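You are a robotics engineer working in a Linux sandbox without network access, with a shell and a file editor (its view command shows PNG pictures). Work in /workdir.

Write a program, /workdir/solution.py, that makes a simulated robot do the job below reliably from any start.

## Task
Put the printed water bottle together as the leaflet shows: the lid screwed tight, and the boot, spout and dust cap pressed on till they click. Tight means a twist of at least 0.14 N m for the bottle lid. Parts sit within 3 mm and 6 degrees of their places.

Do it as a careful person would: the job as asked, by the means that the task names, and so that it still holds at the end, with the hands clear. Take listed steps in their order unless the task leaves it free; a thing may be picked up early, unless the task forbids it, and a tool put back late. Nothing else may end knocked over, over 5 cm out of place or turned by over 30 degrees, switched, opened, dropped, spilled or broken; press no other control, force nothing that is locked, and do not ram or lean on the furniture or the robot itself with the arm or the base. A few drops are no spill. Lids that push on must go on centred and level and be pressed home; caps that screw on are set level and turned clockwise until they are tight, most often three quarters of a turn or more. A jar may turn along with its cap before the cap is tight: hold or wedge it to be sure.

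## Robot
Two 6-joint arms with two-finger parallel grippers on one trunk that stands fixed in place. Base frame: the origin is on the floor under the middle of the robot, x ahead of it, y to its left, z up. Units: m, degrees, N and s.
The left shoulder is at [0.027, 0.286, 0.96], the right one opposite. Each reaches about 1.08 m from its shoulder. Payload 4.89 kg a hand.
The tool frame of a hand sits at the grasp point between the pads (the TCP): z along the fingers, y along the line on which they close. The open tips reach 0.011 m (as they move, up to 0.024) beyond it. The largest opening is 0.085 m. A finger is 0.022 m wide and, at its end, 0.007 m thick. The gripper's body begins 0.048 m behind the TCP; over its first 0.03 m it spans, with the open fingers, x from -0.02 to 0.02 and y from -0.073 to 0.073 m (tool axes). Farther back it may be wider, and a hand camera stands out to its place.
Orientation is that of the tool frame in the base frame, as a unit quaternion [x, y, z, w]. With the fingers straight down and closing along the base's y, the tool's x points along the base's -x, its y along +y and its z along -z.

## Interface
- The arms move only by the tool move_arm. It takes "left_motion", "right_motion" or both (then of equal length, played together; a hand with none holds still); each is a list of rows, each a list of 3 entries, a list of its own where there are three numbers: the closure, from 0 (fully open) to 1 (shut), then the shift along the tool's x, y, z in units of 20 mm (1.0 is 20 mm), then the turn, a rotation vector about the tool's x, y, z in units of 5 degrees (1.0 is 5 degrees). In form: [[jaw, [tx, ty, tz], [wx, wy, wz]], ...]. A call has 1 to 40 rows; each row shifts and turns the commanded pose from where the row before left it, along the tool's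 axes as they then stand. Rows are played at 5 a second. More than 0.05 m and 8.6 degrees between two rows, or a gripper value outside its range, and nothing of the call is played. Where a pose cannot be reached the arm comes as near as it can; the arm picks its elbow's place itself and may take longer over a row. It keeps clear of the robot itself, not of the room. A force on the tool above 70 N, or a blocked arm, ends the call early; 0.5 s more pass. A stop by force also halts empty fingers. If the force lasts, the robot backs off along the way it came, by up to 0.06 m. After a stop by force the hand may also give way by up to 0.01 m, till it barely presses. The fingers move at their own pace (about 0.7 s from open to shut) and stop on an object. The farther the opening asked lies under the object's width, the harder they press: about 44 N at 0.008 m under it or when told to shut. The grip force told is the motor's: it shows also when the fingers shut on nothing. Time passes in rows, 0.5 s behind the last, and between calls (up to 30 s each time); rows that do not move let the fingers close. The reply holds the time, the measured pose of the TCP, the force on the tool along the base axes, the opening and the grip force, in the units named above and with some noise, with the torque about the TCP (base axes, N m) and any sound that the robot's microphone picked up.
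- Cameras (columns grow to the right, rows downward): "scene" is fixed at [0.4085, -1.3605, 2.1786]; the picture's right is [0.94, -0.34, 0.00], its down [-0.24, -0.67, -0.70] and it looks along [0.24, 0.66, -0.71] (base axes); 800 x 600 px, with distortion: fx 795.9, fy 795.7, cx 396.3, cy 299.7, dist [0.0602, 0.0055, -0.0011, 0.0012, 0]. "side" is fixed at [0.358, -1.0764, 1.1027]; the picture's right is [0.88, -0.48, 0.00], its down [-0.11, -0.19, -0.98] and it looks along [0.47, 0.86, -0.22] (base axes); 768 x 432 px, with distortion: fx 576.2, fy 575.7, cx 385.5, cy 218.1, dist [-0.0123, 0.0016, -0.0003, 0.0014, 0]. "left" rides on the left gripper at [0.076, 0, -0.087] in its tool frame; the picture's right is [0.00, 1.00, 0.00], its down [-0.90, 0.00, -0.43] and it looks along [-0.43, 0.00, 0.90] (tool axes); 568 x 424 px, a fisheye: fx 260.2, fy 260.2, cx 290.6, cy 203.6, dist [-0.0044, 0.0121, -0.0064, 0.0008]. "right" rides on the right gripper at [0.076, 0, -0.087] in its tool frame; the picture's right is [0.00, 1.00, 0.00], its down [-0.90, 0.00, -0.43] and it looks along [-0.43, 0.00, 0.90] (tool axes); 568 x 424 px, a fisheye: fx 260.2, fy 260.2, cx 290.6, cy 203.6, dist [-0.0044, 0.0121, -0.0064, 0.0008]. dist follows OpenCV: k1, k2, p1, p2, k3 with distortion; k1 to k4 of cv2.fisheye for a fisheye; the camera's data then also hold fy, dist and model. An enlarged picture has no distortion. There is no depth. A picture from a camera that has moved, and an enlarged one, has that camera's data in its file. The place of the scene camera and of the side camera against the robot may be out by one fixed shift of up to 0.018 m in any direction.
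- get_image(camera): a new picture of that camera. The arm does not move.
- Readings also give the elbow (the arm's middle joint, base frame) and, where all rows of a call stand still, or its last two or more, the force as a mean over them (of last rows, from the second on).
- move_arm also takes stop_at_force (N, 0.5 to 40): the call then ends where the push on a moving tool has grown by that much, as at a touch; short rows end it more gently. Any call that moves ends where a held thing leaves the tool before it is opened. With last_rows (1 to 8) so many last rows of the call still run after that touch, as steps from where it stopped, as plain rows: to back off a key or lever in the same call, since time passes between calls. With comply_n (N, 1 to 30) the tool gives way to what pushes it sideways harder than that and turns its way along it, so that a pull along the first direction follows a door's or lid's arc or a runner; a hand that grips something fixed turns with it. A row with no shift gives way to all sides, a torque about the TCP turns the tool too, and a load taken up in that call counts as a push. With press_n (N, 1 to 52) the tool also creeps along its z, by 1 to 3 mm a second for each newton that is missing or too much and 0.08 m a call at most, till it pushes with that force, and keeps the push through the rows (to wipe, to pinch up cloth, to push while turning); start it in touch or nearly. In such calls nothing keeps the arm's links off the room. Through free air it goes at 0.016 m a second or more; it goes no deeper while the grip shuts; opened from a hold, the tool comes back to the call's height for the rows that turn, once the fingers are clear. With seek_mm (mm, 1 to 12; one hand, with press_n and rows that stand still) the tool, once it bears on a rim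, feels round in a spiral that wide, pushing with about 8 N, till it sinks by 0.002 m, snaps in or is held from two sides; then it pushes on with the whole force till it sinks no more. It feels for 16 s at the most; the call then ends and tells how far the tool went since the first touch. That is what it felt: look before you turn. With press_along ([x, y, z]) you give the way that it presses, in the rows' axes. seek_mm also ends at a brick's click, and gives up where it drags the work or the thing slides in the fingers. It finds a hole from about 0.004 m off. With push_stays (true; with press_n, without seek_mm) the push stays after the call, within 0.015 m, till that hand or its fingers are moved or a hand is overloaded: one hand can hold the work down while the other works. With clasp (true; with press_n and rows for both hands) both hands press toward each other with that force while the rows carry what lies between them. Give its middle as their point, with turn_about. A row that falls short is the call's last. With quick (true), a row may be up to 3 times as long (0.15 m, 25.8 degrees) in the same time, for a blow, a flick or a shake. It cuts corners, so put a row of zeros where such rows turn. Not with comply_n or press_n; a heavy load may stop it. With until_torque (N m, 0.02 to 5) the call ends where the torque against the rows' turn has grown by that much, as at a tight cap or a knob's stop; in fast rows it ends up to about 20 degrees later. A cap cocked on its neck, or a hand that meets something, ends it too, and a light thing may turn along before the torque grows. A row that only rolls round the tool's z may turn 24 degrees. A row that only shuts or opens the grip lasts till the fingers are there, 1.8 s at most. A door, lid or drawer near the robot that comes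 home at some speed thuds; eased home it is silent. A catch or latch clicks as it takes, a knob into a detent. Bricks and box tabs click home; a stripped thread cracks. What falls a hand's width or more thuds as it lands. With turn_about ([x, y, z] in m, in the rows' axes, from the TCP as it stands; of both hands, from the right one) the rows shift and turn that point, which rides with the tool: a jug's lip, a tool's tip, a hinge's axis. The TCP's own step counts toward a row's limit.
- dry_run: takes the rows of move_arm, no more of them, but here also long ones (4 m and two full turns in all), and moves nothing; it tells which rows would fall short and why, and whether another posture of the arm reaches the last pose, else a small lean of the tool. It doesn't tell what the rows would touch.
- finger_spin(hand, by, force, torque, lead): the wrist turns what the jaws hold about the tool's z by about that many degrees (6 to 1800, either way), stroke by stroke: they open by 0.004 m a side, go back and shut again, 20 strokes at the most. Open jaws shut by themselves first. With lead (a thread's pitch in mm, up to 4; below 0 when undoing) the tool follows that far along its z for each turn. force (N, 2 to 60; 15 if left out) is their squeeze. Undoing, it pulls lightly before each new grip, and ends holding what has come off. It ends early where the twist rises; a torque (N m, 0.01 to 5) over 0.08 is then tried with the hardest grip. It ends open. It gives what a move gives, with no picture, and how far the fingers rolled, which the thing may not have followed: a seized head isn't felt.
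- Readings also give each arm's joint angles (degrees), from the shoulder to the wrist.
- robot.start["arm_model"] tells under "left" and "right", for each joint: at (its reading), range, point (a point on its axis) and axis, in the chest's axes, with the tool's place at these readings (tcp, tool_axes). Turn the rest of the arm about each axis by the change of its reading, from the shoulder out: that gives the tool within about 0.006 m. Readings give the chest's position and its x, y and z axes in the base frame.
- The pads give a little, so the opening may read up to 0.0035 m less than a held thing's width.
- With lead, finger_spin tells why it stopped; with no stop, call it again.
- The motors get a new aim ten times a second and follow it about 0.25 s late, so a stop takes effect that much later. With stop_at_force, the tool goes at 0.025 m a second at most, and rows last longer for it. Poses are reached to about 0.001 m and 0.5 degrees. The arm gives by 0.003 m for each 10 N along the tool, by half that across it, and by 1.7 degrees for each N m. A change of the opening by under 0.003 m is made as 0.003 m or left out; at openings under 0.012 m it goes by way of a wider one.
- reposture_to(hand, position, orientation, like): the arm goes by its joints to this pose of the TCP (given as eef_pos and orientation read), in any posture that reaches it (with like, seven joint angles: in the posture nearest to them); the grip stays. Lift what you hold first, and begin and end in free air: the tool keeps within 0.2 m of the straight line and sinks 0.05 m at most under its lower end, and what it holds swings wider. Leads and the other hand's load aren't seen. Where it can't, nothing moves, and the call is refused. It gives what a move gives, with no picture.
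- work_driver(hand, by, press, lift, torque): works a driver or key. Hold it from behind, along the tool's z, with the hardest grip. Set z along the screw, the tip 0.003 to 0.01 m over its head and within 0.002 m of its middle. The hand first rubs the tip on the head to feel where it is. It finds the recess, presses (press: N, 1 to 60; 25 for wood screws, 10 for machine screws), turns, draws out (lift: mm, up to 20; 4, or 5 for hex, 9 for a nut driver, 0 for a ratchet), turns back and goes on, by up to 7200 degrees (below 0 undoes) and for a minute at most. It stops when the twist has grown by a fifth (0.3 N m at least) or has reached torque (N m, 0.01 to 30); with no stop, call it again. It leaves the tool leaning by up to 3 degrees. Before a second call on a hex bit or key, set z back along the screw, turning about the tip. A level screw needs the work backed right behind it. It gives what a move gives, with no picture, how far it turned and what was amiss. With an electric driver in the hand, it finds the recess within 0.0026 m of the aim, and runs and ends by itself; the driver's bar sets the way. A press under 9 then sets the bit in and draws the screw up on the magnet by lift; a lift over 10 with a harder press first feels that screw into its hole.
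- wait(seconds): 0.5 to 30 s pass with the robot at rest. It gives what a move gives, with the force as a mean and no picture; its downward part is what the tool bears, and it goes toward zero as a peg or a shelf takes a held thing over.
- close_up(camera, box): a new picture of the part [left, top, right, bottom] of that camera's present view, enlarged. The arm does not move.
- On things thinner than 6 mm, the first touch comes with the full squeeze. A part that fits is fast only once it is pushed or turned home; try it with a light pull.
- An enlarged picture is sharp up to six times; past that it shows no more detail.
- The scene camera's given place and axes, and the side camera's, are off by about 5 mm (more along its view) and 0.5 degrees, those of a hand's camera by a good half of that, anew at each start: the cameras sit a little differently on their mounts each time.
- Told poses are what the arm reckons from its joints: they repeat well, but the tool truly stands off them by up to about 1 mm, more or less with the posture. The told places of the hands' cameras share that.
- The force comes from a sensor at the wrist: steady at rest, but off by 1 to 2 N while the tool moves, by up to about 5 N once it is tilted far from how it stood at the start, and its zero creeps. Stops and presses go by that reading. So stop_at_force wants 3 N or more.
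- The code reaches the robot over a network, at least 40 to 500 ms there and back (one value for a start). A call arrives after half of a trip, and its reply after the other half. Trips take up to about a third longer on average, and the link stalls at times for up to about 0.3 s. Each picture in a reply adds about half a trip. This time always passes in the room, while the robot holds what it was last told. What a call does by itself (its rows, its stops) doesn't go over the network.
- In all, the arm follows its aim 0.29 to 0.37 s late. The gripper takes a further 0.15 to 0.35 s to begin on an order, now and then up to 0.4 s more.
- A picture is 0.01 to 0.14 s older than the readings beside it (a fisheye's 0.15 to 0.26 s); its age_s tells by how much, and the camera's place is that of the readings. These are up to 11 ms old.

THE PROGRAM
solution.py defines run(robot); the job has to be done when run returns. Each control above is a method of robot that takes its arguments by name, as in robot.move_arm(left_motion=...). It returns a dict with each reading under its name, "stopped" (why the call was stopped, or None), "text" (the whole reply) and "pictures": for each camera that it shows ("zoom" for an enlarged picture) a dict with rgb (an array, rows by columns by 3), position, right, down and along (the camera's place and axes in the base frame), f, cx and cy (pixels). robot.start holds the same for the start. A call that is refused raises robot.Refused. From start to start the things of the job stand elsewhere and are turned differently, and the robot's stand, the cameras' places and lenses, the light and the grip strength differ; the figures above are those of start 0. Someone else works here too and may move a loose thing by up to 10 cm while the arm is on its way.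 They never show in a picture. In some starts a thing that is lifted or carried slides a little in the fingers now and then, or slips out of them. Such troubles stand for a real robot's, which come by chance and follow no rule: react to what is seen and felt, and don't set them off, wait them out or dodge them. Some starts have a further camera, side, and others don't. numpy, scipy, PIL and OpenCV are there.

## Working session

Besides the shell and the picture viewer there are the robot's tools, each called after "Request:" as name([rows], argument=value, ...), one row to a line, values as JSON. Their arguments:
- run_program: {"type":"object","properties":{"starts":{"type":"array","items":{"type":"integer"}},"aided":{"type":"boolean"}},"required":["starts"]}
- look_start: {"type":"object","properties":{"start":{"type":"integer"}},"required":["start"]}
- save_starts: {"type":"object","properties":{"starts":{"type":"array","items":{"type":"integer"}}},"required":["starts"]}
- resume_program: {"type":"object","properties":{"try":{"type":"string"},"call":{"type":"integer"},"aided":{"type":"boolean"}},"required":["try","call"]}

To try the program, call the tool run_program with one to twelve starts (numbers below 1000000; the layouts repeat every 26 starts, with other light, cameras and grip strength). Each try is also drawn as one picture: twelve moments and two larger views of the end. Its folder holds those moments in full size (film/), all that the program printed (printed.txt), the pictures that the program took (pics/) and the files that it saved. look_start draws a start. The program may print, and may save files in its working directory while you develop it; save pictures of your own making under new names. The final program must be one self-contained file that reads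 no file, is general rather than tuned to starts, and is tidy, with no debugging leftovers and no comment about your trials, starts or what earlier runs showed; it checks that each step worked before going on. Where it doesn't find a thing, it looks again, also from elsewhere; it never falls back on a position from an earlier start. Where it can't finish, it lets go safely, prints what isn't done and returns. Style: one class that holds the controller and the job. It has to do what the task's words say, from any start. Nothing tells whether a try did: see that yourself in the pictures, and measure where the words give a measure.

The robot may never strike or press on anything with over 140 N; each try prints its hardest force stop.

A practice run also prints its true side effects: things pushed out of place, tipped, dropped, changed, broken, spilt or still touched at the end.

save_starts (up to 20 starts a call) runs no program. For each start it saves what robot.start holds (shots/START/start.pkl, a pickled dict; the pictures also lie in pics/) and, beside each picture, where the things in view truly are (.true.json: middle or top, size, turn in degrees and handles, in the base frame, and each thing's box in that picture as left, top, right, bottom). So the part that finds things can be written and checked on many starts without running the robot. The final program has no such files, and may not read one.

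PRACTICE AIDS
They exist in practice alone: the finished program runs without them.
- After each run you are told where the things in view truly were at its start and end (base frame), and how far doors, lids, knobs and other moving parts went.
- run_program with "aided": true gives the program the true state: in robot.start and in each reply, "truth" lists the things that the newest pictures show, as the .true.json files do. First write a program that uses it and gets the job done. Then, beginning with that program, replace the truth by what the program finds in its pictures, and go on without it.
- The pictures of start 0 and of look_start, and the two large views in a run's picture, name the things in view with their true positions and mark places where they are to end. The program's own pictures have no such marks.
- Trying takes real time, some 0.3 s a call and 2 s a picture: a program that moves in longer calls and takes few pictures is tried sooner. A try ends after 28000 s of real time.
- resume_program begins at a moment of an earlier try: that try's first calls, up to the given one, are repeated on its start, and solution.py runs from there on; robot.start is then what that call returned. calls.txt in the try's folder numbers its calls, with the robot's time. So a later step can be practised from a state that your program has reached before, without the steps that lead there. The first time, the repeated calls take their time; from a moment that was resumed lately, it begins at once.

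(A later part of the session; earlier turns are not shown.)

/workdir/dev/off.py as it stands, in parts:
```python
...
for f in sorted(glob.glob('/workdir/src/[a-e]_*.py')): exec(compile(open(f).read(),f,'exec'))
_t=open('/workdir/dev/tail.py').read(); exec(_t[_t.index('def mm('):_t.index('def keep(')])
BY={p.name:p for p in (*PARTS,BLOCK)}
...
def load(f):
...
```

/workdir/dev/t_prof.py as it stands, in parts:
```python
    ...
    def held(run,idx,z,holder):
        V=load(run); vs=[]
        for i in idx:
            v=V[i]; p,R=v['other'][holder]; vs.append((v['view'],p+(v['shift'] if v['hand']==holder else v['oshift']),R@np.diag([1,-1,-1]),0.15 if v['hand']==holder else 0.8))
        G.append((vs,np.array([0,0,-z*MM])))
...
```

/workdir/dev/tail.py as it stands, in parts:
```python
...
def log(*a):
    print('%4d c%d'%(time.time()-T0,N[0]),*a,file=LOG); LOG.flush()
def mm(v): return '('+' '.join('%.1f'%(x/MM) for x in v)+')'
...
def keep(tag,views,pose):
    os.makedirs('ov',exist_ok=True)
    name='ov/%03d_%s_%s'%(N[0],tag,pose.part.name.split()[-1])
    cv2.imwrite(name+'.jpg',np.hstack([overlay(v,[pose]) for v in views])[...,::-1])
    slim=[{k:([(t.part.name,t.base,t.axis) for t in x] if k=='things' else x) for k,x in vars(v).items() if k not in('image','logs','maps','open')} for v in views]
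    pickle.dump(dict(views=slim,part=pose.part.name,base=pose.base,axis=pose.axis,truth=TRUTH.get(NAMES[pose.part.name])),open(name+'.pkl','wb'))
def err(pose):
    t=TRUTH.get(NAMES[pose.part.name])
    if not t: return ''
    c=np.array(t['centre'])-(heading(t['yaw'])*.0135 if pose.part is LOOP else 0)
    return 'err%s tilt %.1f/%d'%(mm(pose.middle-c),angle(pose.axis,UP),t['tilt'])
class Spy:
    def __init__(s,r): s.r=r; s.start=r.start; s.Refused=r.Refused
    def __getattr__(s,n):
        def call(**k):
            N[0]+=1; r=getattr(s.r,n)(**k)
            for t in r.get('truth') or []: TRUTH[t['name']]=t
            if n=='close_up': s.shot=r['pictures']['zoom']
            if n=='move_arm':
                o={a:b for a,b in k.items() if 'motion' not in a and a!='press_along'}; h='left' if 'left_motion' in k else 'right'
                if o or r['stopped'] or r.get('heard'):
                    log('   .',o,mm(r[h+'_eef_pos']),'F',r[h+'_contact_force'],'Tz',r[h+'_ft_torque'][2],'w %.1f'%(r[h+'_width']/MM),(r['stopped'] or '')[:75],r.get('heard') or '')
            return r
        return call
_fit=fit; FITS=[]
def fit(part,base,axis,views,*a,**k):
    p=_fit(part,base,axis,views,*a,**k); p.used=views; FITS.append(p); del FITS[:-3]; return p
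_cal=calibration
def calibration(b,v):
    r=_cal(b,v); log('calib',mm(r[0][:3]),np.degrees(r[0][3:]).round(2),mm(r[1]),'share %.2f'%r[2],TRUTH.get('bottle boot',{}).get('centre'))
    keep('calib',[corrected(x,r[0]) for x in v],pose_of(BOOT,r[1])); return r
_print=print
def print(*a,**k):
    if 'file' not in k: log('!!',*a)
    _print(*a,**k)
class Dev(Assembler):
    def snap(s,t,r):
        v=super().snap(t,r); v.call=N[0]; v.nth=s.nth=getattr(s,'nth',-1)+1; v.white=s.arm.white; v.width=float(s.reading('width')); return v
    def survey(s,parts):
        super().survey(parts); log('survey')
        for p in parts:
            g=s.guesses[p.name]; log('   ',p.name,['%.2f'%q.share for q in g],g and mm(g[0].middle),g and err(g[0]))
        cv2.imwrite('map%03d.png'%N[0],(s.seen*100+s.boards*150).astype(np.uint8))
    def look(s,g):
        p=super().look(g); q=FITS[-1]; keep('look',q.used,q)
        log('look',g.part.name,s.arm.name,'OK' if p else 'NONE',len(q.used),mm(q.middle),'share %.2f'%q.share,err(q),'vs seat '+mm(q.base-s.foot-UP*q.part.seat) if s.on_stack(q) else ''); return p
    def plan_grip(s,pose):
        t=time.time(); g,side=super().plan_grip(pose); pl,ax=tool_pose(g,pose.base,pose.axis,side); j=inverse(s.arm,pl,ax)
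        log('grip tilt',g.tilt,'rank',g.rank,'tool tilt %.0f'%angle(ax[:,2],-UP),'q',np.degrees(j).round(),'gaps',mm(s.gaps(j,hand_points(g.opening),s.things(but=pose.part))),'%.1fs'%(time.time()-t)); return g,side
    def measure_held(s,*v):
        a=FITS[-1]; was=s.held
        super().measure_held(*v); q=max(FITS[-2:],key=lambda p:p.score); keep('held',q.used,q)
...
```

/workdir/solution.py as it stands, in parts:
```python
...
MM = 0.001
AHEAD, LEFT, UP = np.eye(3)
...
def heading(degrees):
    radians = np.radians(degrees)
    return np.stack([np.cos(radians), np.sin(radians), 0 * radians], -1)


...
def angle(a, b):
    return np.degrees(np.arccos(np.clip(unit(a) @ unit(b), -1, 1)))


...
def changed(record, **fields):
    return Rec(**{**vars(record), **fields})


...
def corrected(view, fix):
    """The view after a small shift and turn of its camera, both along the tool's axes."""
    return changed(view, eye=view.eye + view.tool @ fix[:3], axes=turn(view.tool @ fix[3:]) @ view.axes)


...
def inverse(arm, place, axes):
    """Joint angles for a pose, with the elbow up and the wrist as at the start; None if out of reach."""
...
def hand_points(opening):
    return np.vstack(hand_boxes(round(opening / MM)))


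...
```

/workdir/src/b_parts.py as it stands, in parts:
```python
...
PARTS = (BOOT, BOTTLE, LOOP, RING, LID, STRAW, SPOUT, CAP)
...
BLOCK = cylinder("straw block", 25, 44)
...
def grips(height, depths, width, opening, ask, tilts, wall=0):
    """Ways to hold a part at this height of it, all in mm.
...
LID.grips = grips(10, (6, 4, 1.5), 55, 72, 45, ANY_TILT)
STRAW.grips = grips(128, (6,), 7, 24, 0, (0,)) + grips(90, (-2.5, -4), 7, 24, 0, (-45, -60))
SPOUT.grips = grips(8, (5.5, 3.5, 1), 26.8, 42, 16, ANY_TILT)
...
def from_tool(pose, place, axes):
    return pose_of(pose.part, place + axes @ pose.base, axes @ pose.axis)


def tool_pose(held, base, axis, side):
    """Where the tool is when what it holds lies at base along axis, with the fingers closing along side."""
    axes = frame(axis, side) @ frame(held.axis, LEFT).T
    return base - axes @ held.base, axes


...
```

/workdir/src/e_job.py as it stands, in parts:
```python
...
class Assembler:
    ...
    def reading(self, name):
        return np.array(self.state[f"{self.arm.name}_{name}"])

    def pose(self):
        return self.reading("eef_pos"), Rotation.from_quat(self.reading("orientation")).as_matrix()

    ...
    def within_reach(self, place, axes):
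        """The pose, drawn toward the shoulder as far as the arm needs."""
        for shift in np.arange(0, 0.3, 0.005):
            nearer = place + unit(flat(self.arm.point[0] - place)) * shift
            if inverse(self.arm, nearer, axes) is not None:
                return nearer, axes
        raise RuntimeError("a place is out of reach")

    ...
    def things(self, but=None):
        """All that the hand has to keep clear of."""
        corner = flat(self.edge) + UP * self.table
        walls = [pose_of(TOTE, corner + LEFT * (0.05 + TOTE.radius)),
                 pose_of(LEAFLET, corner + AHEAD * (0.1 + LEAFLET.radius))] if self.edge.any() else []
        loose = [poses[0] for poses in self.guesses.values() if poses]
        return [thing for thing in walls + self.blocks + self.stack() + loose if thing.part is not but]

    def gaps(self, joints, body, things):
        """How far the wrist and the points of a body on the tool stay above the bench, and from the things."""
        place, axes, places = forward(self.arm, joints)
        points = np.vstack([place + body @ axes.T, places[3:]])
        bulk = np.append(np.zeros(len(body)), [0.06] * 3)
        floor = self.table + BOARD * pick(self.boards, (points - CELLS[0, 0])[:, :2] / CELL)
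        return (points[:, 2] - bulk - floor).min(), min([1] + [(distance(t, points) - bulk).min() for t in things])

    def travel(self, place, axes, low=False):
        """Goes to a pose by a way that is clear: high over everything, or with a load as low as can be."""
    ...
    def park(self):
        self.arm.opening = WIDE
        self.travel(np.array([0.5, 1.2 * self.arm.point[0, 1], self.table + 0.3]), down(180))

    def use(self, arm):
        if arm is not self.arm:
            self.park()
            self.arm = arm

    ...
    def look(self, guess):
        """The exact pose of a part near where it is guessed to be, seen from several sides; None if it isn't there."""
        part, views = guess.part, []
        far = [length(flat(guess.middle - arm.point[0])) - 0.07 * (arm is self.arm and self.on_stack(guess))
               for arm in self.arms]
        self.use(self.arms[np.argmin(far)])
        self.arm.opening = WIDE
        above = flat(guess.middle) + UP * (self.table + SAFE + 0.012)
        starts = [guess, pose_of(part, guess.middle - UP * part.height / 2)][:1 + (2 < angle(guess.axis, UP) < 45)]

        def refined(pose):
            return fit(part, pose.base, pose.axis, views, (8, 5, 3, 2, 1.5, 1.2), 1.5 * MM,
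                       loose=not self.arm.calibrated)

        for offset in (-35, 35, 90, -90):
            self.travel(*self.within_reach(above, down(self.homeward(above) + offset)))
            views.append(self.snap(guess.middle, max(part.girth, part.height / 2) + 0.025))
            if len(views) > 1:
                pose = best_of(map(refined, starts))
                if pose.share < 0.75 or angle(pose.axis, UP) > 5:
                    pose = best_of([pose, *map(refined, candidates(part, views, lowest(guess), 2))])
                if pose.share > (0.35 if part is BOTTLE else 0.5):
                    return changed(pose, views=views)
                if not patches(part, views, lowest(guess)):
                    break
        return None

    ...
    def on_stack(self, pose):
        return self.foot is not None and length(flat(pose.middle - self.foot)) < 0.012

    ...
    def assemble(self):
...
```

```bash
                    cost += 0.4 * wrist / np.pi + ramp(wrist, 2.7, 3) + self.doubt * self.random.random()
                    options.append((cost, side))
            if options:
                cost, side = min(options, key=lambda option: option[0])
                if not final and cost < best[0]:
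                    cost += (self.plan_put(part, grip, grip.opening, spots) or [np.inf])[0]
                best = min(best, (cost, grip, side), key=lambda option: option[0])
        if best[1] is None:
            raise RuntimeError(f"there is no room for the fingers at the {part.name}")
        return best[1:]

    def grasp(self, pose):
        part = pose.part
        if angle(pose.axis, UP) < 2.5 and part is not STRAW:
            pose = changed(pose, axis=UP, base=pose.middle - UP * part.height / 2)
        grip, side = self.plan_grip(pose)
        place, axes = tool_pose(grip, pose.base, pose.axis, side)
        self.arm.opening = grip.opening
        self.travel(place - axes[:, 2] * STAND_OFF, axes)
        view = self.snap(pose.middle, max(part.radius, part.height / 2) + 0.012)
        again = fit(part, pose.base, pose.axis, [view], (4, 3, 2, 1.5), give=(2 * MM, 2 * MM, 0.3 * MM, 0.5))
        if again.share < 0.4 * pose.share:
            raise RuntimeError(f"the {part.name} has been moved")
        if self.arm.calibrated:
            place = place + again.middle - pose.middle
        self.line(place, axes, step=0.005, stop_at_force=4)
        if length(self.pose()[0] - place) > 3 * MM:
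            self.back_off()
            raise RuntimeError(f"the fingers met something at the {part.name}")
        self.set_jaws(grip.ask)
        if not max(grip.ask + 1.2 * MM, grip.width - 5 * MM) < self.reading("width") < grip.width + 4 * MM:
            self.set_jaws(grip.opening)
            self.back_off()
            raise RuntimeError(f"the fingers missed the {part.name}")
        self.held, self.grip, self.guesses[part.name] = pose_of(part, grip.base, grip.axis), grip, []

    def lift(self):
        """Lifts the held part straight out of what it rests in or on."""
        place, axes = self.pose()
        self.line(place + UP * (STAND_OFF if self.held.part is STRAW else 0.03), axes, step=0.012, rest=1)

    def let_go(self, guess):
        """Opens the fingers and draws them away; the part is then expected at the guess."""
        self.held, self.guesses[guess.part.name] = None, [guess]
        self.set_jaws(self.grip.opening)
        self.back_off()

    def put_down(self):
        part = self.held.part
        if part is not BOOT:                    # which goes out of round in the fingers
            self.measure_held()
        plan = self.plan_put(part, self.held, self.grip.opening, self.put_spots(from_tool(self.held, *self.pose())))
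        if plan is None:
            place, axes = self.pose()
            pose = from_tool(self.held, place, axes)
            place = place + self.put_spots(pose)[0] - flat(pose.middle) - UP * lowest(pose)
            plan = None, (place, axes), from_tool(self.held, place, axes)
        _, (place, axes), pose = plan
        self.travel(place + UP * 0.025, axes)
        self.line(place - UP * 0.012, axes, step=0.004, stop_at_force=4)
        self.let_go(pose if angle(pose.axis, UP) > 60 else pose_of(part, flat(pose.base) + UP * self.table))

    # ------------------------------------------------------------ putting together

    def on_stack(self, pose):
        return self.foot is not None and length(flat(pose.middle - self.foot)) < 0.012

    def clicks_due(self):
        """How many more clicks must be heard for all parts up to the present one to be home."""
        return sum(part in CLICKING for part in PARTS[:len(self.mounted) + 1]) - self.clicks

    def is_home(self, pose):
        part = pose.part
        if part is BOOT:
            return length(flat(pose.base - self.foot)) < 0.03 and angle(pose.axis, UP) < 8
        off = pose.middle - self.foot - UP * (part.seat + part.height / 2)
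        fast = self.clicks_due() <= 0 if part in CLICKING else self.tight or part is not LID
        return fast and length(flat(off)) < 6 * MM and -6 * MM < off[2] < 2.2 * MM and angle(pose.axis, UP) < 5

    def aim(self):
        """Measures the held part and, looking past it, its seat. Gives the direction in which the fingers close."""
        part, views = self.held.part, []
        top = max(thing.part.seat + thing.part.height for thing in self.stack())
        hover, home = self.foot + UP * (top + (0.025 if part is BOTTLE else 0.016)), self.homeward(self.foot)
        for offset in (0, 60, -60, 120, -120, 180):
            sides = heading(home + offset - 90 + np.array([-35, 35]))
            if all(inverse(self.arm, *tool_pose(self.held, hover, UP, side)) is not None for side in sides):
                break
        for side in sorted(sides, key=lambda side: -side @ self.pose()[1][:, 1]):
            self.travel(*self.within_reach(*tool_pose(self.held, hover + np.cross(side, UP) * 0.04, UP, side)))
            views.append(self.snap(self.foot + UP * part.rim, 0.042))
        self.measure_held()
        for view in views:
            view.things.append(from_tool(self.held, view.place, view.tool))
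        guide = fit(part.on, self.foot + UP * part.on.seat, UP, views, (8, 6, 4, 2.5, 1.5, 1, 1), 1.5 * MM,
                    give=(0.01, 0.01, 0.5 * MM, 0.05))
        if guide.share < 0.3:
            raise RuntimeError(f"the {part.on.name} isn't where it was")
        self.foot = flat(guide.base) + UP * self.table
        self.line(*tool_pose(self.held, flat(self.foot) + UP * hover[2], UP, side), step=0.015)
        return side

    def lower(self, side):
        """Lowers the held part, and where it meets the rim tries a little aside. Tells whether it found its way in."""
        part, hover = self.held.part, self.pose()
        above, axes = tool_pose(self.held, self.foot + UP * (part.rim + 4 * MM), UP, side)
        for along, across in PECKS:
            place = above + np.cross(side, UP) * along + side * across
            if not self.line(place, axes, step=0.004, rest=1, stop_at_force=4):
                self.settle(place, axes)
            self.feel(flat(self.pose()[0]) + UP * (place[2] - part.rim + part.seat - 7 * MM), axes)
            if from_tool(self.held, *self.pose()).base[2] - self.table < part.entered:
                return True
            self.line(place, axes)
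        self.line(*hover)
        return False

    def press(self, squarely):
        """Pushes straight down, ever harder, till the click. A part that is pushed squarely cannot slide away."""
        along = (-UP @ self.pose()[1]).tolist()
        for force in PUSHES:
            if self.clicks_due() > 0:
                self.play([], rest=7, press_n=force, press_along=along)
        self.play([], rest=4, press_n=2, press_along=along)
        if squarely:
            self.clicks += self.clicks_due()

    def seat(self):
        """Sets the held part onto the stack, and presses it on if it is one that clicks."""
        part = self.held.part
        if not any(self.lower(self.aim()) for _ in range(3)):
            raise RuntimeError(f"the {part.name} doesn't go in")
        if part in CLICKING:
            self.press(squarely=part is BOTTLE)
        self.let_go(pose_of(part, self.foot + UP * (part.entered - 2 * MM if part is LID else part.seat)))

    def push_home(self, pose):
        """Presses with the shut fingers on the top of a part that sits on the stack."""
        self.arm.opening = 0
        place = pose.base + pose.axis * pose.part.height + UP * tip_reach(0)
        axes = down(self.homeward(place))
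        self.travel(place + UP * 0.02, axes)
        if self.line(place - UP * 0.006, axes, step=0.002, stop_at_force=4):
            self.press(squarely=True)
        self.back_off()

    def centre(self, pose):
        """Centres a ring that hangs on the neck between the fingers, so that it drops."""
        width = 2 * pose.part.radius + MM
        place = flat(self.foot) + UP * (max(lowest(pose), self.table + RING.seat + 3 * MM) + tip_reach(width))
        self.arm.opening = 0.075
        for offset in (-45, 45):
            axes = down(self.homeward(place) + offset)
            self.travel(place + UP * 0.03, axes)
            self.line(place, axes, step=0.004, stop_at_force=4)
            self.set_jaws(width)
            self.set_jaws(0.075)
        self.back_off()

    def hold_bottle(self):
        """Takes the bottle by its body from the front, with the camera below, out of the other hand's way."""
        toward, dip = -heading(self.homeward(self.foot)), np.radians(20)
        place, axes = self.foot + UP * 0.086 - toward * 0.012, frame(toward * np.cos(dip) - UP * np.sin(dip), -UP)
        self.arm.opening = WIDE
        self.travel(place - toward * 0.075, axes)
        self.line(place, axes, step=0.005, stop_at_force=5)
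        self.set_jaws(2 * BOTTLE.radius - 0.01)
        if abs(self.reading("width") - 2 * BOTTLE.radius) > 5 * MM:
            raise RuntimeError("the fingers missed the bottle")

    def release_bottle(self):
        self.set_jaws(WIDE)
        place, axes = self.pose()
        self.line(place - unit(flat(axes[:, 2])) * 0.075, axes, step=0.015)

    def spin_lid(self, pose):
        """Turns the lid tight. One that went tight above its seat is cocked, and is undone instead."""
        self.grasp(pose)
        way, self.held, self.guesses[LID.name] = -1 if self.tight else 1, None, [pose]
        for _ in range(1 if self.tight else 3):
            self.state = self.call("finger_spin", hand=self.arm.name, by=900 * way, force=30, torque=TWIST,
                                   lead=PITCH / MM * way)
            self.tight = way > 0 and "twist" in self.state["text"]
            if self.tight:
                break
        self.let_go(pose_of(LID, self.foot + UP * LID.seat))

    def screw(self, pose):
        """One hand holds the bottle while the other turns the lid."""
        turner, holder = self.arm, self.other_arm()
        self.use(holder)
        try:
            self.hold_bottle()
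            self.arm = turner
            self.spin_lid(pose)
        finally:
            self.use(holder)
            self.release_bottle()

    def work_on(self, pose):
        """Takes a part one step nearer to its seat."""
        part = pose.part
        on_stack = part is not BOOT and self.on_stack(pose) and pose.base[2] - self.table < part.rim + 4 * MM
        started = on_stack and angle(pose.axis, UP) < 6 and pose.base[2] - self.table < part.entered + MM
        if on_stack and part is RING:
            self.centre(pose)
        elif started and part is LID:
            self.screw(pose)
        elif started and part is BOTTLE:
            self.grasp(pose)
            self.press(squarely=True)
            self.let_go(pose)
        elif started and part in CLICKING:
            self.push_home(pose)
        else:
            self.grasp(pose)
            self.lift()
            if self.is_final(part, self.grip):
                self.seat()
            else:
                self.put_down()

    def check_stack(self):
        """Makes sure of where the stack stands. A boot that was moved away is brought back."""
        part = [part for part in self.mounted if part in (BOOT, BOTTLE, LID)][-1]
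        pose = self.look_about(pose_of(part, self.foot + UP * part.seat))
        if part is BOOT and not (pose and self.is_home(pose)):
            self.mounted, self.guesses[BOOT.name] = [], [pose] if pose else []
        elif pose and angle(pose.axis, UP) < 8:
            self.foot = flat(pose.middle) + UP * self.table

    def advance(self):
        """Does the next step of the job."""
        part = PARTS[len(self.mounted)]
        if self.foot is None:
            self.survey(PARTS)
            self.choose_work_spot()
        elif self.mounted and not all(arm.calibrated for arm in self.arms):
            self.use(self.other_arm() if self.arm.calibrated else self.arm)
            self.calibrate()
            if self.other_arm().calibrated:
                self.survey(PARTS[1:])
        else:
            pose = self.locate(part)
            if not self.is_home(pose):
                return self.work_on(pose)
            if part in (BOOT, BOTTLE, LID):
                self.foot = flat(pose.middle) + UP * self.table
            self.mounted, self.guesses[part.name], self.doubt = self.mounted + [part], [], 0

    def assemble(self):
        steps, unsure = dict.fromkeys(range(len(PARTS)), 0), False
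        while len(self.mounted) < len(PARTS):
            steps[len(self.mounted)] += 1
            if steps[len(self.mounted)] > 24:
                raise LookupError(f"the {PARTS[len(self.mounted)].name} doesn't get to its place")
            try:
                if self.held:
                    self.put_down()
                if unsure and self.mounted:
                    self.check_stack()
                unsure = False
                self.advance()
            except RuntimeError as trouble:
                print(f"{trouble}; trying again")
                self.doubt, unsure = self.doubt + 0.5, True

    def run(self):
        self.use(self.other_arm())
        self.use(self.other_arm())
        try:
            self.assemble()
            print("The bottle is put together.")
        except LookupError as trouble:
            print(f"Not done: {', '.join(part.name for part in PARTS if part not in self.mounted)}; {trouble}.")
        try:
            if self.held:
                self.put_down()
            self.park()
        except RuntimeError as trouble:
            print(f"The arm stays where it is: {trouble}.")


def run(robot):
    Assembler(robot).run()
E
python3 - <<'E'
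p='/workdir/src/c_sight.py'; s=open(p).read()
s=s.replace("give=(0.02, 0.02, 0.02, 30), loose=1e-3):","give=(0.02, 0.02, 0.02, 30), loose=False):")
s=s.replace("*(MOUNT_PLAY * loose)])","*(MOUNT_PLAY * (1 if loose else 1e-3))])")
s=s.replace("""to tilt (degrees). With loose
    at 1 the camera may shift on its mount too, by as much as it sits wrong at the start.""","""to tilt (degrees). With loose,
    the error of the camera's mount is fitted too.""")
open(p,'w').write(s)
E
./build.sh; cd dev; cat > t2.py <<'E'
from off import *
st=pickle.load(open('/workdir/shots/0/start.pkl','rb'))
class R: start=st
A=Assembler(R); A.seen=~A.seen; A.foot=np.array([.726,-.004,.7402]); A.table=.7402; A.mounted=list(PARTS[:5]); A.edge=np.array([.93,.41,0])
A.arm=A.arms[1]
for f in files('031_start3','31*_look_straw'):
    p,V=load(f); print(p.base,p.axis,lowest(p))
    for g in STRAW.grips[1:]:
        side=unit(np.cross(UP,p.axis))
        for s in (side,-side):
            pl,ax=tool_pose(g,p.base,p.axis,s); body=np.vstack([hand_points(g.opening),hand_points(g.width)])
            j=inverse(A.arm,pl,ax)
            if angle(ax[:,2],-UP)<70: print(g.tilt,g.rank,'%.0f'%angle(ax[:,2],-UP),'low %.1f'%(((body@ax[2]).min()+pl[2]-lowest(p))/MM),j is not None and mm(A.gaps(j,body,A.things())))
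# calibration poses and hold
for arm in A.arms:
    A.arm=arm
    for foot in ([.70,0],[.75,0],[.77,.03],[.77,-.03]):
        A.foot=np.array([*foot,.74]); o=[]
        for yaw, tilt, height in ((130, 0, 0.05), (70, 20, 0.08), (60, 0, 0.2), (0, 0, 0.05), (-70, -20, 0.08),(-110, 0, 0.2)):
            axes = down(A.homeward(A.foot) + yaw) @ turn(LEFT * np.radians(tilt)); pl=A.foot-axes[:,2]*height
            q=A.within_reach(pl,axes); o.append('%.0f/%.0f'%(length(q[0]-pl)/MM,min(A.gaps(inverse(arm,*q),hand_points(WIDE),[pose_of(BOOT,A.foot)]))/MM))
        toward, dip = -heading(A.homeward(A.foot)), np.radians(20)
        place, axes = A.foot + UP * 0.086 - toward * 0.012, frame(toward * np.cos(dip) - UP * np.sin(dip), -UP)
        J=[inverse(arm,x,axes) for x in (place,place-toward*.075,place-toward*.075+UP*.18)]
        print(arm.name,foot,o,[j is not None and np.degrees(j).round().tolist() for j in J],mm(A.gaps(J[1],hand_points(WIDE),A.things())))
E
python3 t2.py
```

```text
1227 solution.py
[ 0.725 -0.175  0.743] [0.972 0.233 0.032] 0.7391948193763024
-45 0 43 low 0.7 False
-45 1 43 low 1.8 False
-60 0 28 low 3.4 False
-60 1 28 low 4.8 False
[ 0.725 -0.176  0.744] [0.972 0.235 0.024] 0.740122514369364
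-45 0 44 low 0.5 False
-45 1 44 low 1.6 False
-60 0 29 low 3.2 False
-60 1 29 low 4.5 False
[ 0.725 -0.176  0.743] [0.972 0.235 0.026] 0.739365709454161
-45 0 44 low 0.5 False
-45 1 44 low 1.5 False
-60 0 29 low 3.2 False
-60 1 29 low 4.5 False
left [0.7, 0] ['0/19', '0/41', '0/169', '0/19', '0/41', '0/169'] [[19.0, 57.0, 106.0, 232.0, 76.0, -5.0], [16.0, 55.0, 118.0, 242.0, 74.0, -6.0], [16.0, 28.0, 122.0, 219.0, 74.0, -6.0]] (15.1 29.2)
left [0.75, 0] ['0/19', '0/41', '0/169', '0/19', '0/41', '0/169'] [[18.0, 59.0, 98.0, 227.0, 77.0, -5.0], [16.0, 56.0, 111.0, 236.0, 75.0, -6.0], [16.0, 32.0, 115.0, 216.0, 75.0, -6.0]] (15.0 29.2)
left [0.77, 0.03] ['0/19', '0/41', '0/169', '0/19', '0/41', '0/169'] [[15.0, 59.0, 97.0, 226.0, 77.0, -5.0], [13.0, 56.0, 111.0, 236.0, 75.0, -5.0], [13.0, 32.0, 114.0, 216.0, 75.0, -5.0]] (15.0 29.2)
left [0.77, -0.03] ['0/19', '0/41', '0/169', '0/19', '0/41', '0/169'] [[19.0, 61.0, 92.0, 222.0, 78.0, -4.0], [18.0, 57.0, 106.0, 232.0, 76.0, -5.0], [18.0, 34.0, 109.0, 213.0, 76.0, -5.0]] (14.9 29.2)
right [0.7, 0] ['0/19', '0/41', '0/169', '0/19', '0/41', '0/169'] [[19.0, 57.0, 105.0, 232.0, 76.0, -5.0], [16.0, 55.0, 118.0, 242.0, 74.0, -6.0], [16.0, 28.0, 122.0, 219.0, 74.0, -6.0]] (15.1 29.2)
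right [0.75, 0] ['0/19', '0/41', '0/169', '0/19', '0/41', '0/169'] [[18.0, 59.0, 98.0, 227.0, 77.0, -5.0], [16.0, 56.0, 111.0, 236.0, 75.0, -6.0], [16.0, 32.0, 115.0, 216.0, 75.0, -6.0]] (15.0 29.2)
right [0.77, 0.03] ['0/19', '0/41', '0/169', '0/19', '0/41', '0/169'] [[20.0, 61.0, 92.0, 222.0, 78.0, -4.0], [18.0, 57.0, 105.0, 232.0, 76.0, -5.0], [18.0, 34.0, 109.0, 213.0, 76.0, -5.0]] (15.0 29.2)
right [0.77, -0.03] ['0/19', '0/41', '0/169', '0/19', '0/41', '0/169'] [[15.0, 59.0, 97.0, 226.0, 77.0, -5.0], [13.0, 56.0, 111.0, 236.0, 75.0, -5.0], [13.0, 32.0, 114.0, 216.0, 75.0, -5.0]] (15.0 29.2)
```

```bash
cd /workdir && python3 - <<'E'
p='src/b_parts.py'; s=open(p).read()
s=s.replace("STRAW.grips = grips(128, (6,), 7, 24, 0, (0,)) + grips(90, (-2.5, -4), 7, 24, 0, (-45, -60))",
"""STRAW.grips = grips(128, (6,), 7, 24, 0, (0,)) + [
    grip for tilt, depth in ((-60, -1.5), (-75, 1.5), (-90, 3.5))
    for grip in grips(70, (depth, depth - 1.5), 7, 24, 0, (tilt,))]""")
open(p,'w').write(s)
p='src/e_job.py'; s=open(p).read()
s=s.replace("sides = heading(home + offset - 90 + np.array([-35, 35]))","sides = heading(home + offset - 90 + np.array([-30, 30]))")
s=s.replace("""            self.travel(*self.within_reach(*tool_pose(self.held, hover + np.cross(side, UP) * 0.04, UP, side)))
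""","""            aside = 0.04 * (side if self.grip.tilt else np.cross(side, UP))
            self.travel(*self.within_reach(*tool_pose(self.held, hover + aside, UP, side)))
""")
s=s.replace("""               for arm in self.arms]
        self.use(self.arms[np.argmin(far)])""","""               for arm in self.arms]
        self.use(self.arms[np.argmin(far + 0.1 * min(self.doubt, 2) * self.random.random(2))])""")
open(p,'w').write(s)

p='dev/tail.py'; s=open(p).read()
s=s[:s.index('class Spy')]+'''class Spy:
    def __init__(s,r): s.r=r; s.start=r.start; s.Refused=r.Refused
    def __getattr__(s,n):
        def call(**k):
            N[0]+=1; r=getattr(s.r,n)(**k)
            for t in r.get('truth') or []: TRUTH[t['name']]=t
            if n=='move_arm':
                o={a:b for a,b in k.items() if 'motion' not in a and a!='press_along'}; h='left' if 'left_motion' in k else 'right'
                if 'press_n' in o or r['stopped'] or r.get('heard'):
                    log('   .',o.get('press_n',''),mm(r[h+'_eef_pos']),'F',r[h+'_contact_force'],'w %.1f'%(r[h+'_width']/MM),(r['stopped'] or '')[:75],r.get('heard') or '')
            elif n=='finger_spin':
                h=k['hand']; log('   spin',k['by'],mm(r[h+'_eef_pos']),'w %.1f'%(r[h+'_width']/MM),r['stopped'],r.get('heard'),'|',r['text'][:420].replace('\\n',' / '))
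            elif r.get('heard'): log('   heard',r['heard'])
            return r
        return call
_fit=fit; FITS=[]
def fit(part,base,axis,views,*a,**k):
    p=_fit(part,base,axis,views,*a,**k); p.used=list(views); FITS.append(p); del FITS[:-8]; return p
_print=print
def print(*a,**k):
    if 'file' not in k: log('!!',*a)
    _print(*a,**k)
ALL={p.name:p for p in (*PARTS,BLOCK)}
class Pk(pickle.Pickler):
    def persistent_id(s,o): return o.name if any(o is p for p in ALL.values()) else None
class Un(pickle.Unpickler):
    def persistent_load(s,n): return ALL[n]
def slim(p): return Rec(**{k:v for k,v in vars(p).items() if k not in('views','used')})
class Dev(Assembler):
    def advance(s):
        d={k:v for k,v in vars(s).items() if k not in('robot','state','held')}; d['guesses']={k:[slim(p) for p in v] for k,v in s.guesses.items()}; d['N']=N[0]
        os.makedirs('state',exist_ok=True); Pk(open('state/%03d.pkl'%N[0],'wb')).dump(d)
        log('==',PARTS[len(s.mounted)].name,'clicks',s.clicks); super().advance()
    def snap(s,t,r):
        v=super().snap(t,r); v.call=N[0]; v.white=s.arm.white; v.width=float(s.reading('width')); return v
    def survey(s,parts):
        super().survey(parts)
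        log('survey',*['%s %s;'%(p.name.split()[-1],'/'.join('%.2f'%q.share for q in s.guesses[p.name])) for p in parts])
        cv2.imwrite('map%03d.png'%N[0],(s.seen*100+s.boards*150).astype(np.uint8))
    def look(s,g):
        p=super().look(g); q=p or FITS[-1]; keep('look',[corrected(v,q.fix) for v in q.used],q)
        log('look',g.part.name,s.arm.name,'OK' if p else 'NONE',len(q.used),mm(q.middle),'share %.2f'%q.share,err(q),'vs seat '+mm(q.base-s.foot-UP*q.part.seat) if s.on_stack(q) else ''); return p
    def calibrate(s):
        try: super().calibrate()
        finally:
            q=FITS[-1]; keep('calib',[corrected(v,q.fix) for v in q.used],q); log('calib',s.arm.name,mm(q.fix[:3]),np.degrees(q.fix[3:]).round(2),mm(q.base),'share %.2f'%q.share,err(q))
    def plan_grip(s,pose):
        t=time.time(); g,side=super().plan_grip(pose); pl,ax=tool_pose(g,pose.base,pose.axis,side); j=inverse(s.arm,pl,ax)
        log('grip tilt',g.tilt,'rank',g.rank,'tool %.0f'%angle(ax[:,2],-UP),'q6 %.0f'%np.degrees(j[5]),'gaps',mm(s.gaps(j,hand_points(g.opening),s.things(but=pose.part)))); return g,side
    def measure_held(s):
        was=s.held; super().measure_held(); q=s.held if s.held is not was else FITS[-6]; keep('held',q.used,q)
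        log('held share %.2f'%q.share,'off grip',mm(q.base-s.grip.base),'%.1f deg'%angle(q.axis,s.grip.axis),'w %.1f'%(s.reading('width')/MM),err(from_tool(q,*s.pose())))
    def grasp(s,pose):
        n=FITS[-1]
        try: super().grasp(pose)
        finally:
            a=FITS[-1]
            if a is not n: keep('stand',a.used,a); log('stand-off share %.2f'%a.share,err(a),'w %.1f'%(s.reading('width')/MM))
    def aim(s):
        was=s.foot
        try: return super().aim()
        finally:
            q=FITS[-1]
            if s.held and q.part is s.held.part.on: keep('aim',q.used,q); log('aim share %.2f'%q.share,'moved',mm(s.foot-was),err(q))
    def lower(s,side):
        r=super().lower(side); log('lower',r,mm(from_tool(s.held,*s.pose()).base-s.foot)); return r
    def put_down(s):
        log('put_down'); super().put_down()
    def hold_bottle(s):
        try: super().hold_bottle()
        finally: log('hold',s.arm.name,mm(s.pose()[0]-s.foot),'w %.1f'%(s.reading('width')/MM),s.reading('contact_force'))
RESUME=None
def run(robot):
    if RESUME:
        import io,base64,zlib
        d=Dev.__new__(Dev); vars(d).update(Un(io.BytesIO(zlib.decompress(base64.b64decode(RESUME)))).load())
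        d.robot,d.state,d.held=Spy(robot),robot.start,None; N[0]=d.N
        d.state=robot.wait(seconds=.5); N[0]+=1
        d.run=lambda:(d.assemble(),d.park(),print('done'))
    else: d=Dev(Spy(robot))
    try: d.run()
    except Exception: print(traceback.format_exc()[-900:])
    log('end clock',d.state['clock'])
'''
open(p,'w').write(s)
E
cat > build.sh <<'E'
#!/bin/bash
# build.sh [dev [run call]]
cd /workdir; cat src/[a-e]_*.py > solution.py
[ "$1" = dev ] && cat dev/tail.py >> solution.py
[ -n "$3" ] && python3 -c "
import base64,zlib,glob
print('RESUME=%r'%base64.b64encode(zlib.compress(open(glob.glob('runs/$2*/state/%03d.pkl'%$3)[0],'rb').read())))" >> solution.py
python3 -m pyflakes solution.py 2>/dev/null; python3 -c "import ast;ast.parse(open('solution.py').read())"; wc -l solution.py
E
cat > dev/lg.sh <<'E'
#!/bin/bash
# lg.sh run [from] [to] [width]
cat /workdir/runs/$1*/log.txt | sed 's/stopped in row \([0-9]*\) (.* hand): the force on the tool changed[^A-Z]*/STOP /; s/^ *[0-9]* c/c/' | awk -v a=${2:-0} -v b=${3:-99999} '{n=substr($1,2)+0; if(n>=a&&n<=b)print}' | cut -c1-${4:-170}
E
./build.sh dev; cd dev; python3 t2.py | head -21
```

```text
1344 solution.py
[ 0.725 -0.175  0.743] [0.972 0.233 0.032] 0.7391948193763024
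-60 0 28 low 1.9 (0.9 49.2)
-60 1 28 low 3.3 (2.2 49.5)
-75 0 13 low 1.8 (0.8 41.8)
-75 1 13 low 3.3 (2.3 41.9)
-90 0 2 low 2.0 (1.0 38.5)
-90 1 2 low 3.5 (2.5 38.5)
[ 0.725 -0.176  0.744] [0.972 0.235 0.024] 0.740122514369364
-60 0 29 low 1.8 (1.7 49.8)
-60 1 29 low 3.1 (3.1 50.2)
-75 0 14 low 1.7 (1.7 42.5)
-75 1 14 low 3.2 (3.1 42.6)
-90 0 1 low 2.0 (1.9 39.2)
-90 1 1 low 3.5 (3.4 39.2)
[ 0.725 -0.176  0.743] [0.972 0.235 0.026] 0.739365709454161
-60 0 29 low 1.8 (0.9 49.8)
-60 1 29 low 3.1 (2.2 50.2)
-75 0 14 low 1.7 (0.8 42.4)
-75 1 14 low 3.1 (2.3 42.5)
-90 0 1 low 1.9 (1.1 39.1)
-90 1 1 low 3.4 (2.6 39.1)
```

Request:
run_program(starts=[3,26], aided=true)

```text
start 3: the program ran to its end; ended at 934 s after 522 calls; force stops 0; side effects: none; picture: runs/032_start3/film.png
truly, at the start (base frame, m): bottle boot middle [0.866, -0.005, 0.75], turned 32.0 degrees; carry loop middle [0.887, 0.219, 0.76], turned -91.0 degrees; sealing ring middle [0.892, 0.409, 0.758], turned -91.0 degrees; drinking straw middle [0.863, -0.273, 0.815], turned -87.0 degrees; printed bottle middle [0.856, 0.333, 0.776], turned 19.0 degrees; bottle lid middle [0.897, -0.194, 0.761], turned 142.0 degrees; drinking spout middle [0.88, -0.32, 0.763], turned -47.0 degrees; dust cap middle [0.904, -0.395, 0.769], turned 48.0 degrees; small yellow t-shirt middle [0.747, 0.608, 0.775], its own corners (two of the hem, then the upper outer ends) [[0.669, 0.601, 0.745], [0.741, 0.611, 0.745], [0.798, 0.507, 0.745], [0.693, 0.683, 0.745]], the middle of its top edge [0.832, 0.583, 0.749], 21% lying open; bottle parts board middle [0.889, 0.307, 0.748], turned -91.0 degrees
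truly, at the end (base frame, m): bottle boot middle [0.747, -0.003, 0.75], turned 35.0 degrees; carry loop middle [0.758, -0.011, 0.848], turned -35.0 degrees; sealing ring middle [0.747, -0.004, 0.854], turned -161.0 degrees; drinking straw middle [0.747, -0.003, 0.833], turned -22.0 degrees; printed bottle middle [0.747, -0.003, 0.806], turned 123.0 degrees; bottle lid middle [0.747, -0.003, 0.87], turned 124.0 degrees; drinking spout middle [0.747, -0.003, 0.893], turned 93.0 degrees; dust cap middle [0.747, -0.003, 0.895], turned 166.0 degrees; small yellow t-shirt middle [0.747, 0.608, 0.775], its own corners (two of the hem, then the upper outer ends) [[0.669, 0.601, 0.745], [0.741, 0.611, 0.745], [0.798, 0.507, 0.745], [0.693, 0.683, 0.745]], the middle of its top edge [0.832, 0.583, 0.749], 21% lying open
the straw doesn't go in; trying again
The bottle is put together.

start 26: the program ran to its end; ended at 458 s after 273 calls; force stops 21, the hardest at 119 N; side effects: wb cup is still touched; wb lid is still touched; wb loop is still touched; picture: runs/032_start26/film.png
truly, at the start (base frame, m): bottle boot middle [0.86, -0.106, 0.75], turned -6.0 degrees; carry loop middle [0.891, 0.109, 0.76], turned -83.0 degrees; sealing ring middle [0.869, 0.297, 0.758], turned -83.0 degrees; drinking straw middle [0.873, -0.38, 0.815], turned -88.0 degrees; printed bottle middle [0.879, 0.21, 0.81], turned -83.0 degrees; bottle lid middle [0.827, -0.263, 0.758], turned -111.0 degrees; drinking spout middle [0.903, -0.298, 0.763], turned 81.0 degrees; dust cap middle [0.927, -0.537, 0.766], turned -15.0 degrees; bottle parts board middle [0.881, 0.196, 0.748], turned -83.0 degrees; small yellow t-shirt middle [0.747, 0.508, 0.775],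 its own corners (two of the hem, then the upper outer ends) [[0.669, 0.501, 0.745], [0.741, 0.511, 0.745], [0.798, 0.407, 0.745], [0.693, 0.583, 0.745]], the middle of its top edge [0.832, 0.483, 0.749], 21% lying open; lid parts board middle [0.874, -0.404, 0.764], turned -88.0 degrees; shirt tote middle [0.852, 0.495, 0.77], turned -90.0 degrees; small green t-shirt middle [0.956, 0.502, 0.776], its own corners (two of the hem, then the upper outer ends) [[0.938, 0.494, 0.765], [0.959, 0.488, 0.745], [0.975, 0.562, 0.745], [0.98, 0.398, 0.752]], the middle of its top edge [1.018, 0.498, 0.745], 20% lying open
truly, at the end (base frame, m): bottle boot middle [0.856, -0.117, 0.755], turned -35.0 degrees; carry loop middle [0.841, -0.133, 0.853], turned -92.0 degrees; sealing ring middle [0.84, -0.12, 0.862], turned 142.0 degrees; drinking straw middle [0.873, -0.38, 0.815], turned -88.0 degrees; printed bottle middle [0.848, -0.119, 0.81], turned 169.0 degrees; bottle lid middle [0.818, -0.158, 0.879], turned -23.0 degrees; drinking spout middle [0.903, -0.298, 0.763], turned 81.0 degrees; dust cap middle [0.927, -0.537, 0.766], turned -15.0 degrees; lid parts board middle [0.874, -0.404, 0.764], turned -88.0 degrees; water bottle leaflet middle [1.188, -0.034, 0.873], turned -71.0 degrees; small yellow t-shirt middle [0.747, 0.508, 0.775], its own corners (two of the hem, then the upper outer ends) [[0.669, 0.501, 0.745], [0.741, 0.511, 0.745], [0.798, 0.407, 0.745], [0.693, 0.583, 0.745]], the middle of its top edge [0.832, 0.483, 0.749], 21% lying open; bottle parts board middle [0.881, 0.196, 0.748], turned -83.0 degrees
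there is no room for the fingers at the carry loop; trying again
there is no room for the fingers at the carry loop; trying again
there is no room for the fingers at the carry loop; trying again
the bottle isn't where it was; trying again
the arm didn't get to its place; trying again
the arm didn't get to its place; trying again
the arm didn't get to its place; trying again
the arm didn't get to its place; trying again
the arm didn't get to its place; trying again
the arm didn't get to its place; trying again
the arm didn't get to its place; trying again
the arm didn't get to its place; trying again
the arm didn't get to its place; trying again
the arm didn't get to its place; trying again
the arm didn't get to its place; trying again
the arm didn't get to its place; trying again
the arm didn't get to its place; trying again
the arm didn't get to its place; trying again
the arm didn't get to its place; trying again
the arm didn't get to its place; trying again
the arm didn't get to its place; trying again
the arm didn't get to its place; trying again
the arm didn't get to its place; trying again
the arm didn't get to its place; trying again
the arm didn't get to its place; trying again
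the arm didn't get to its place; trying again
Not done: lid, straw, spout, dust cap; the lid doesn't get to its place.
The arm stays where it is: the arm didn't get to its place.
```

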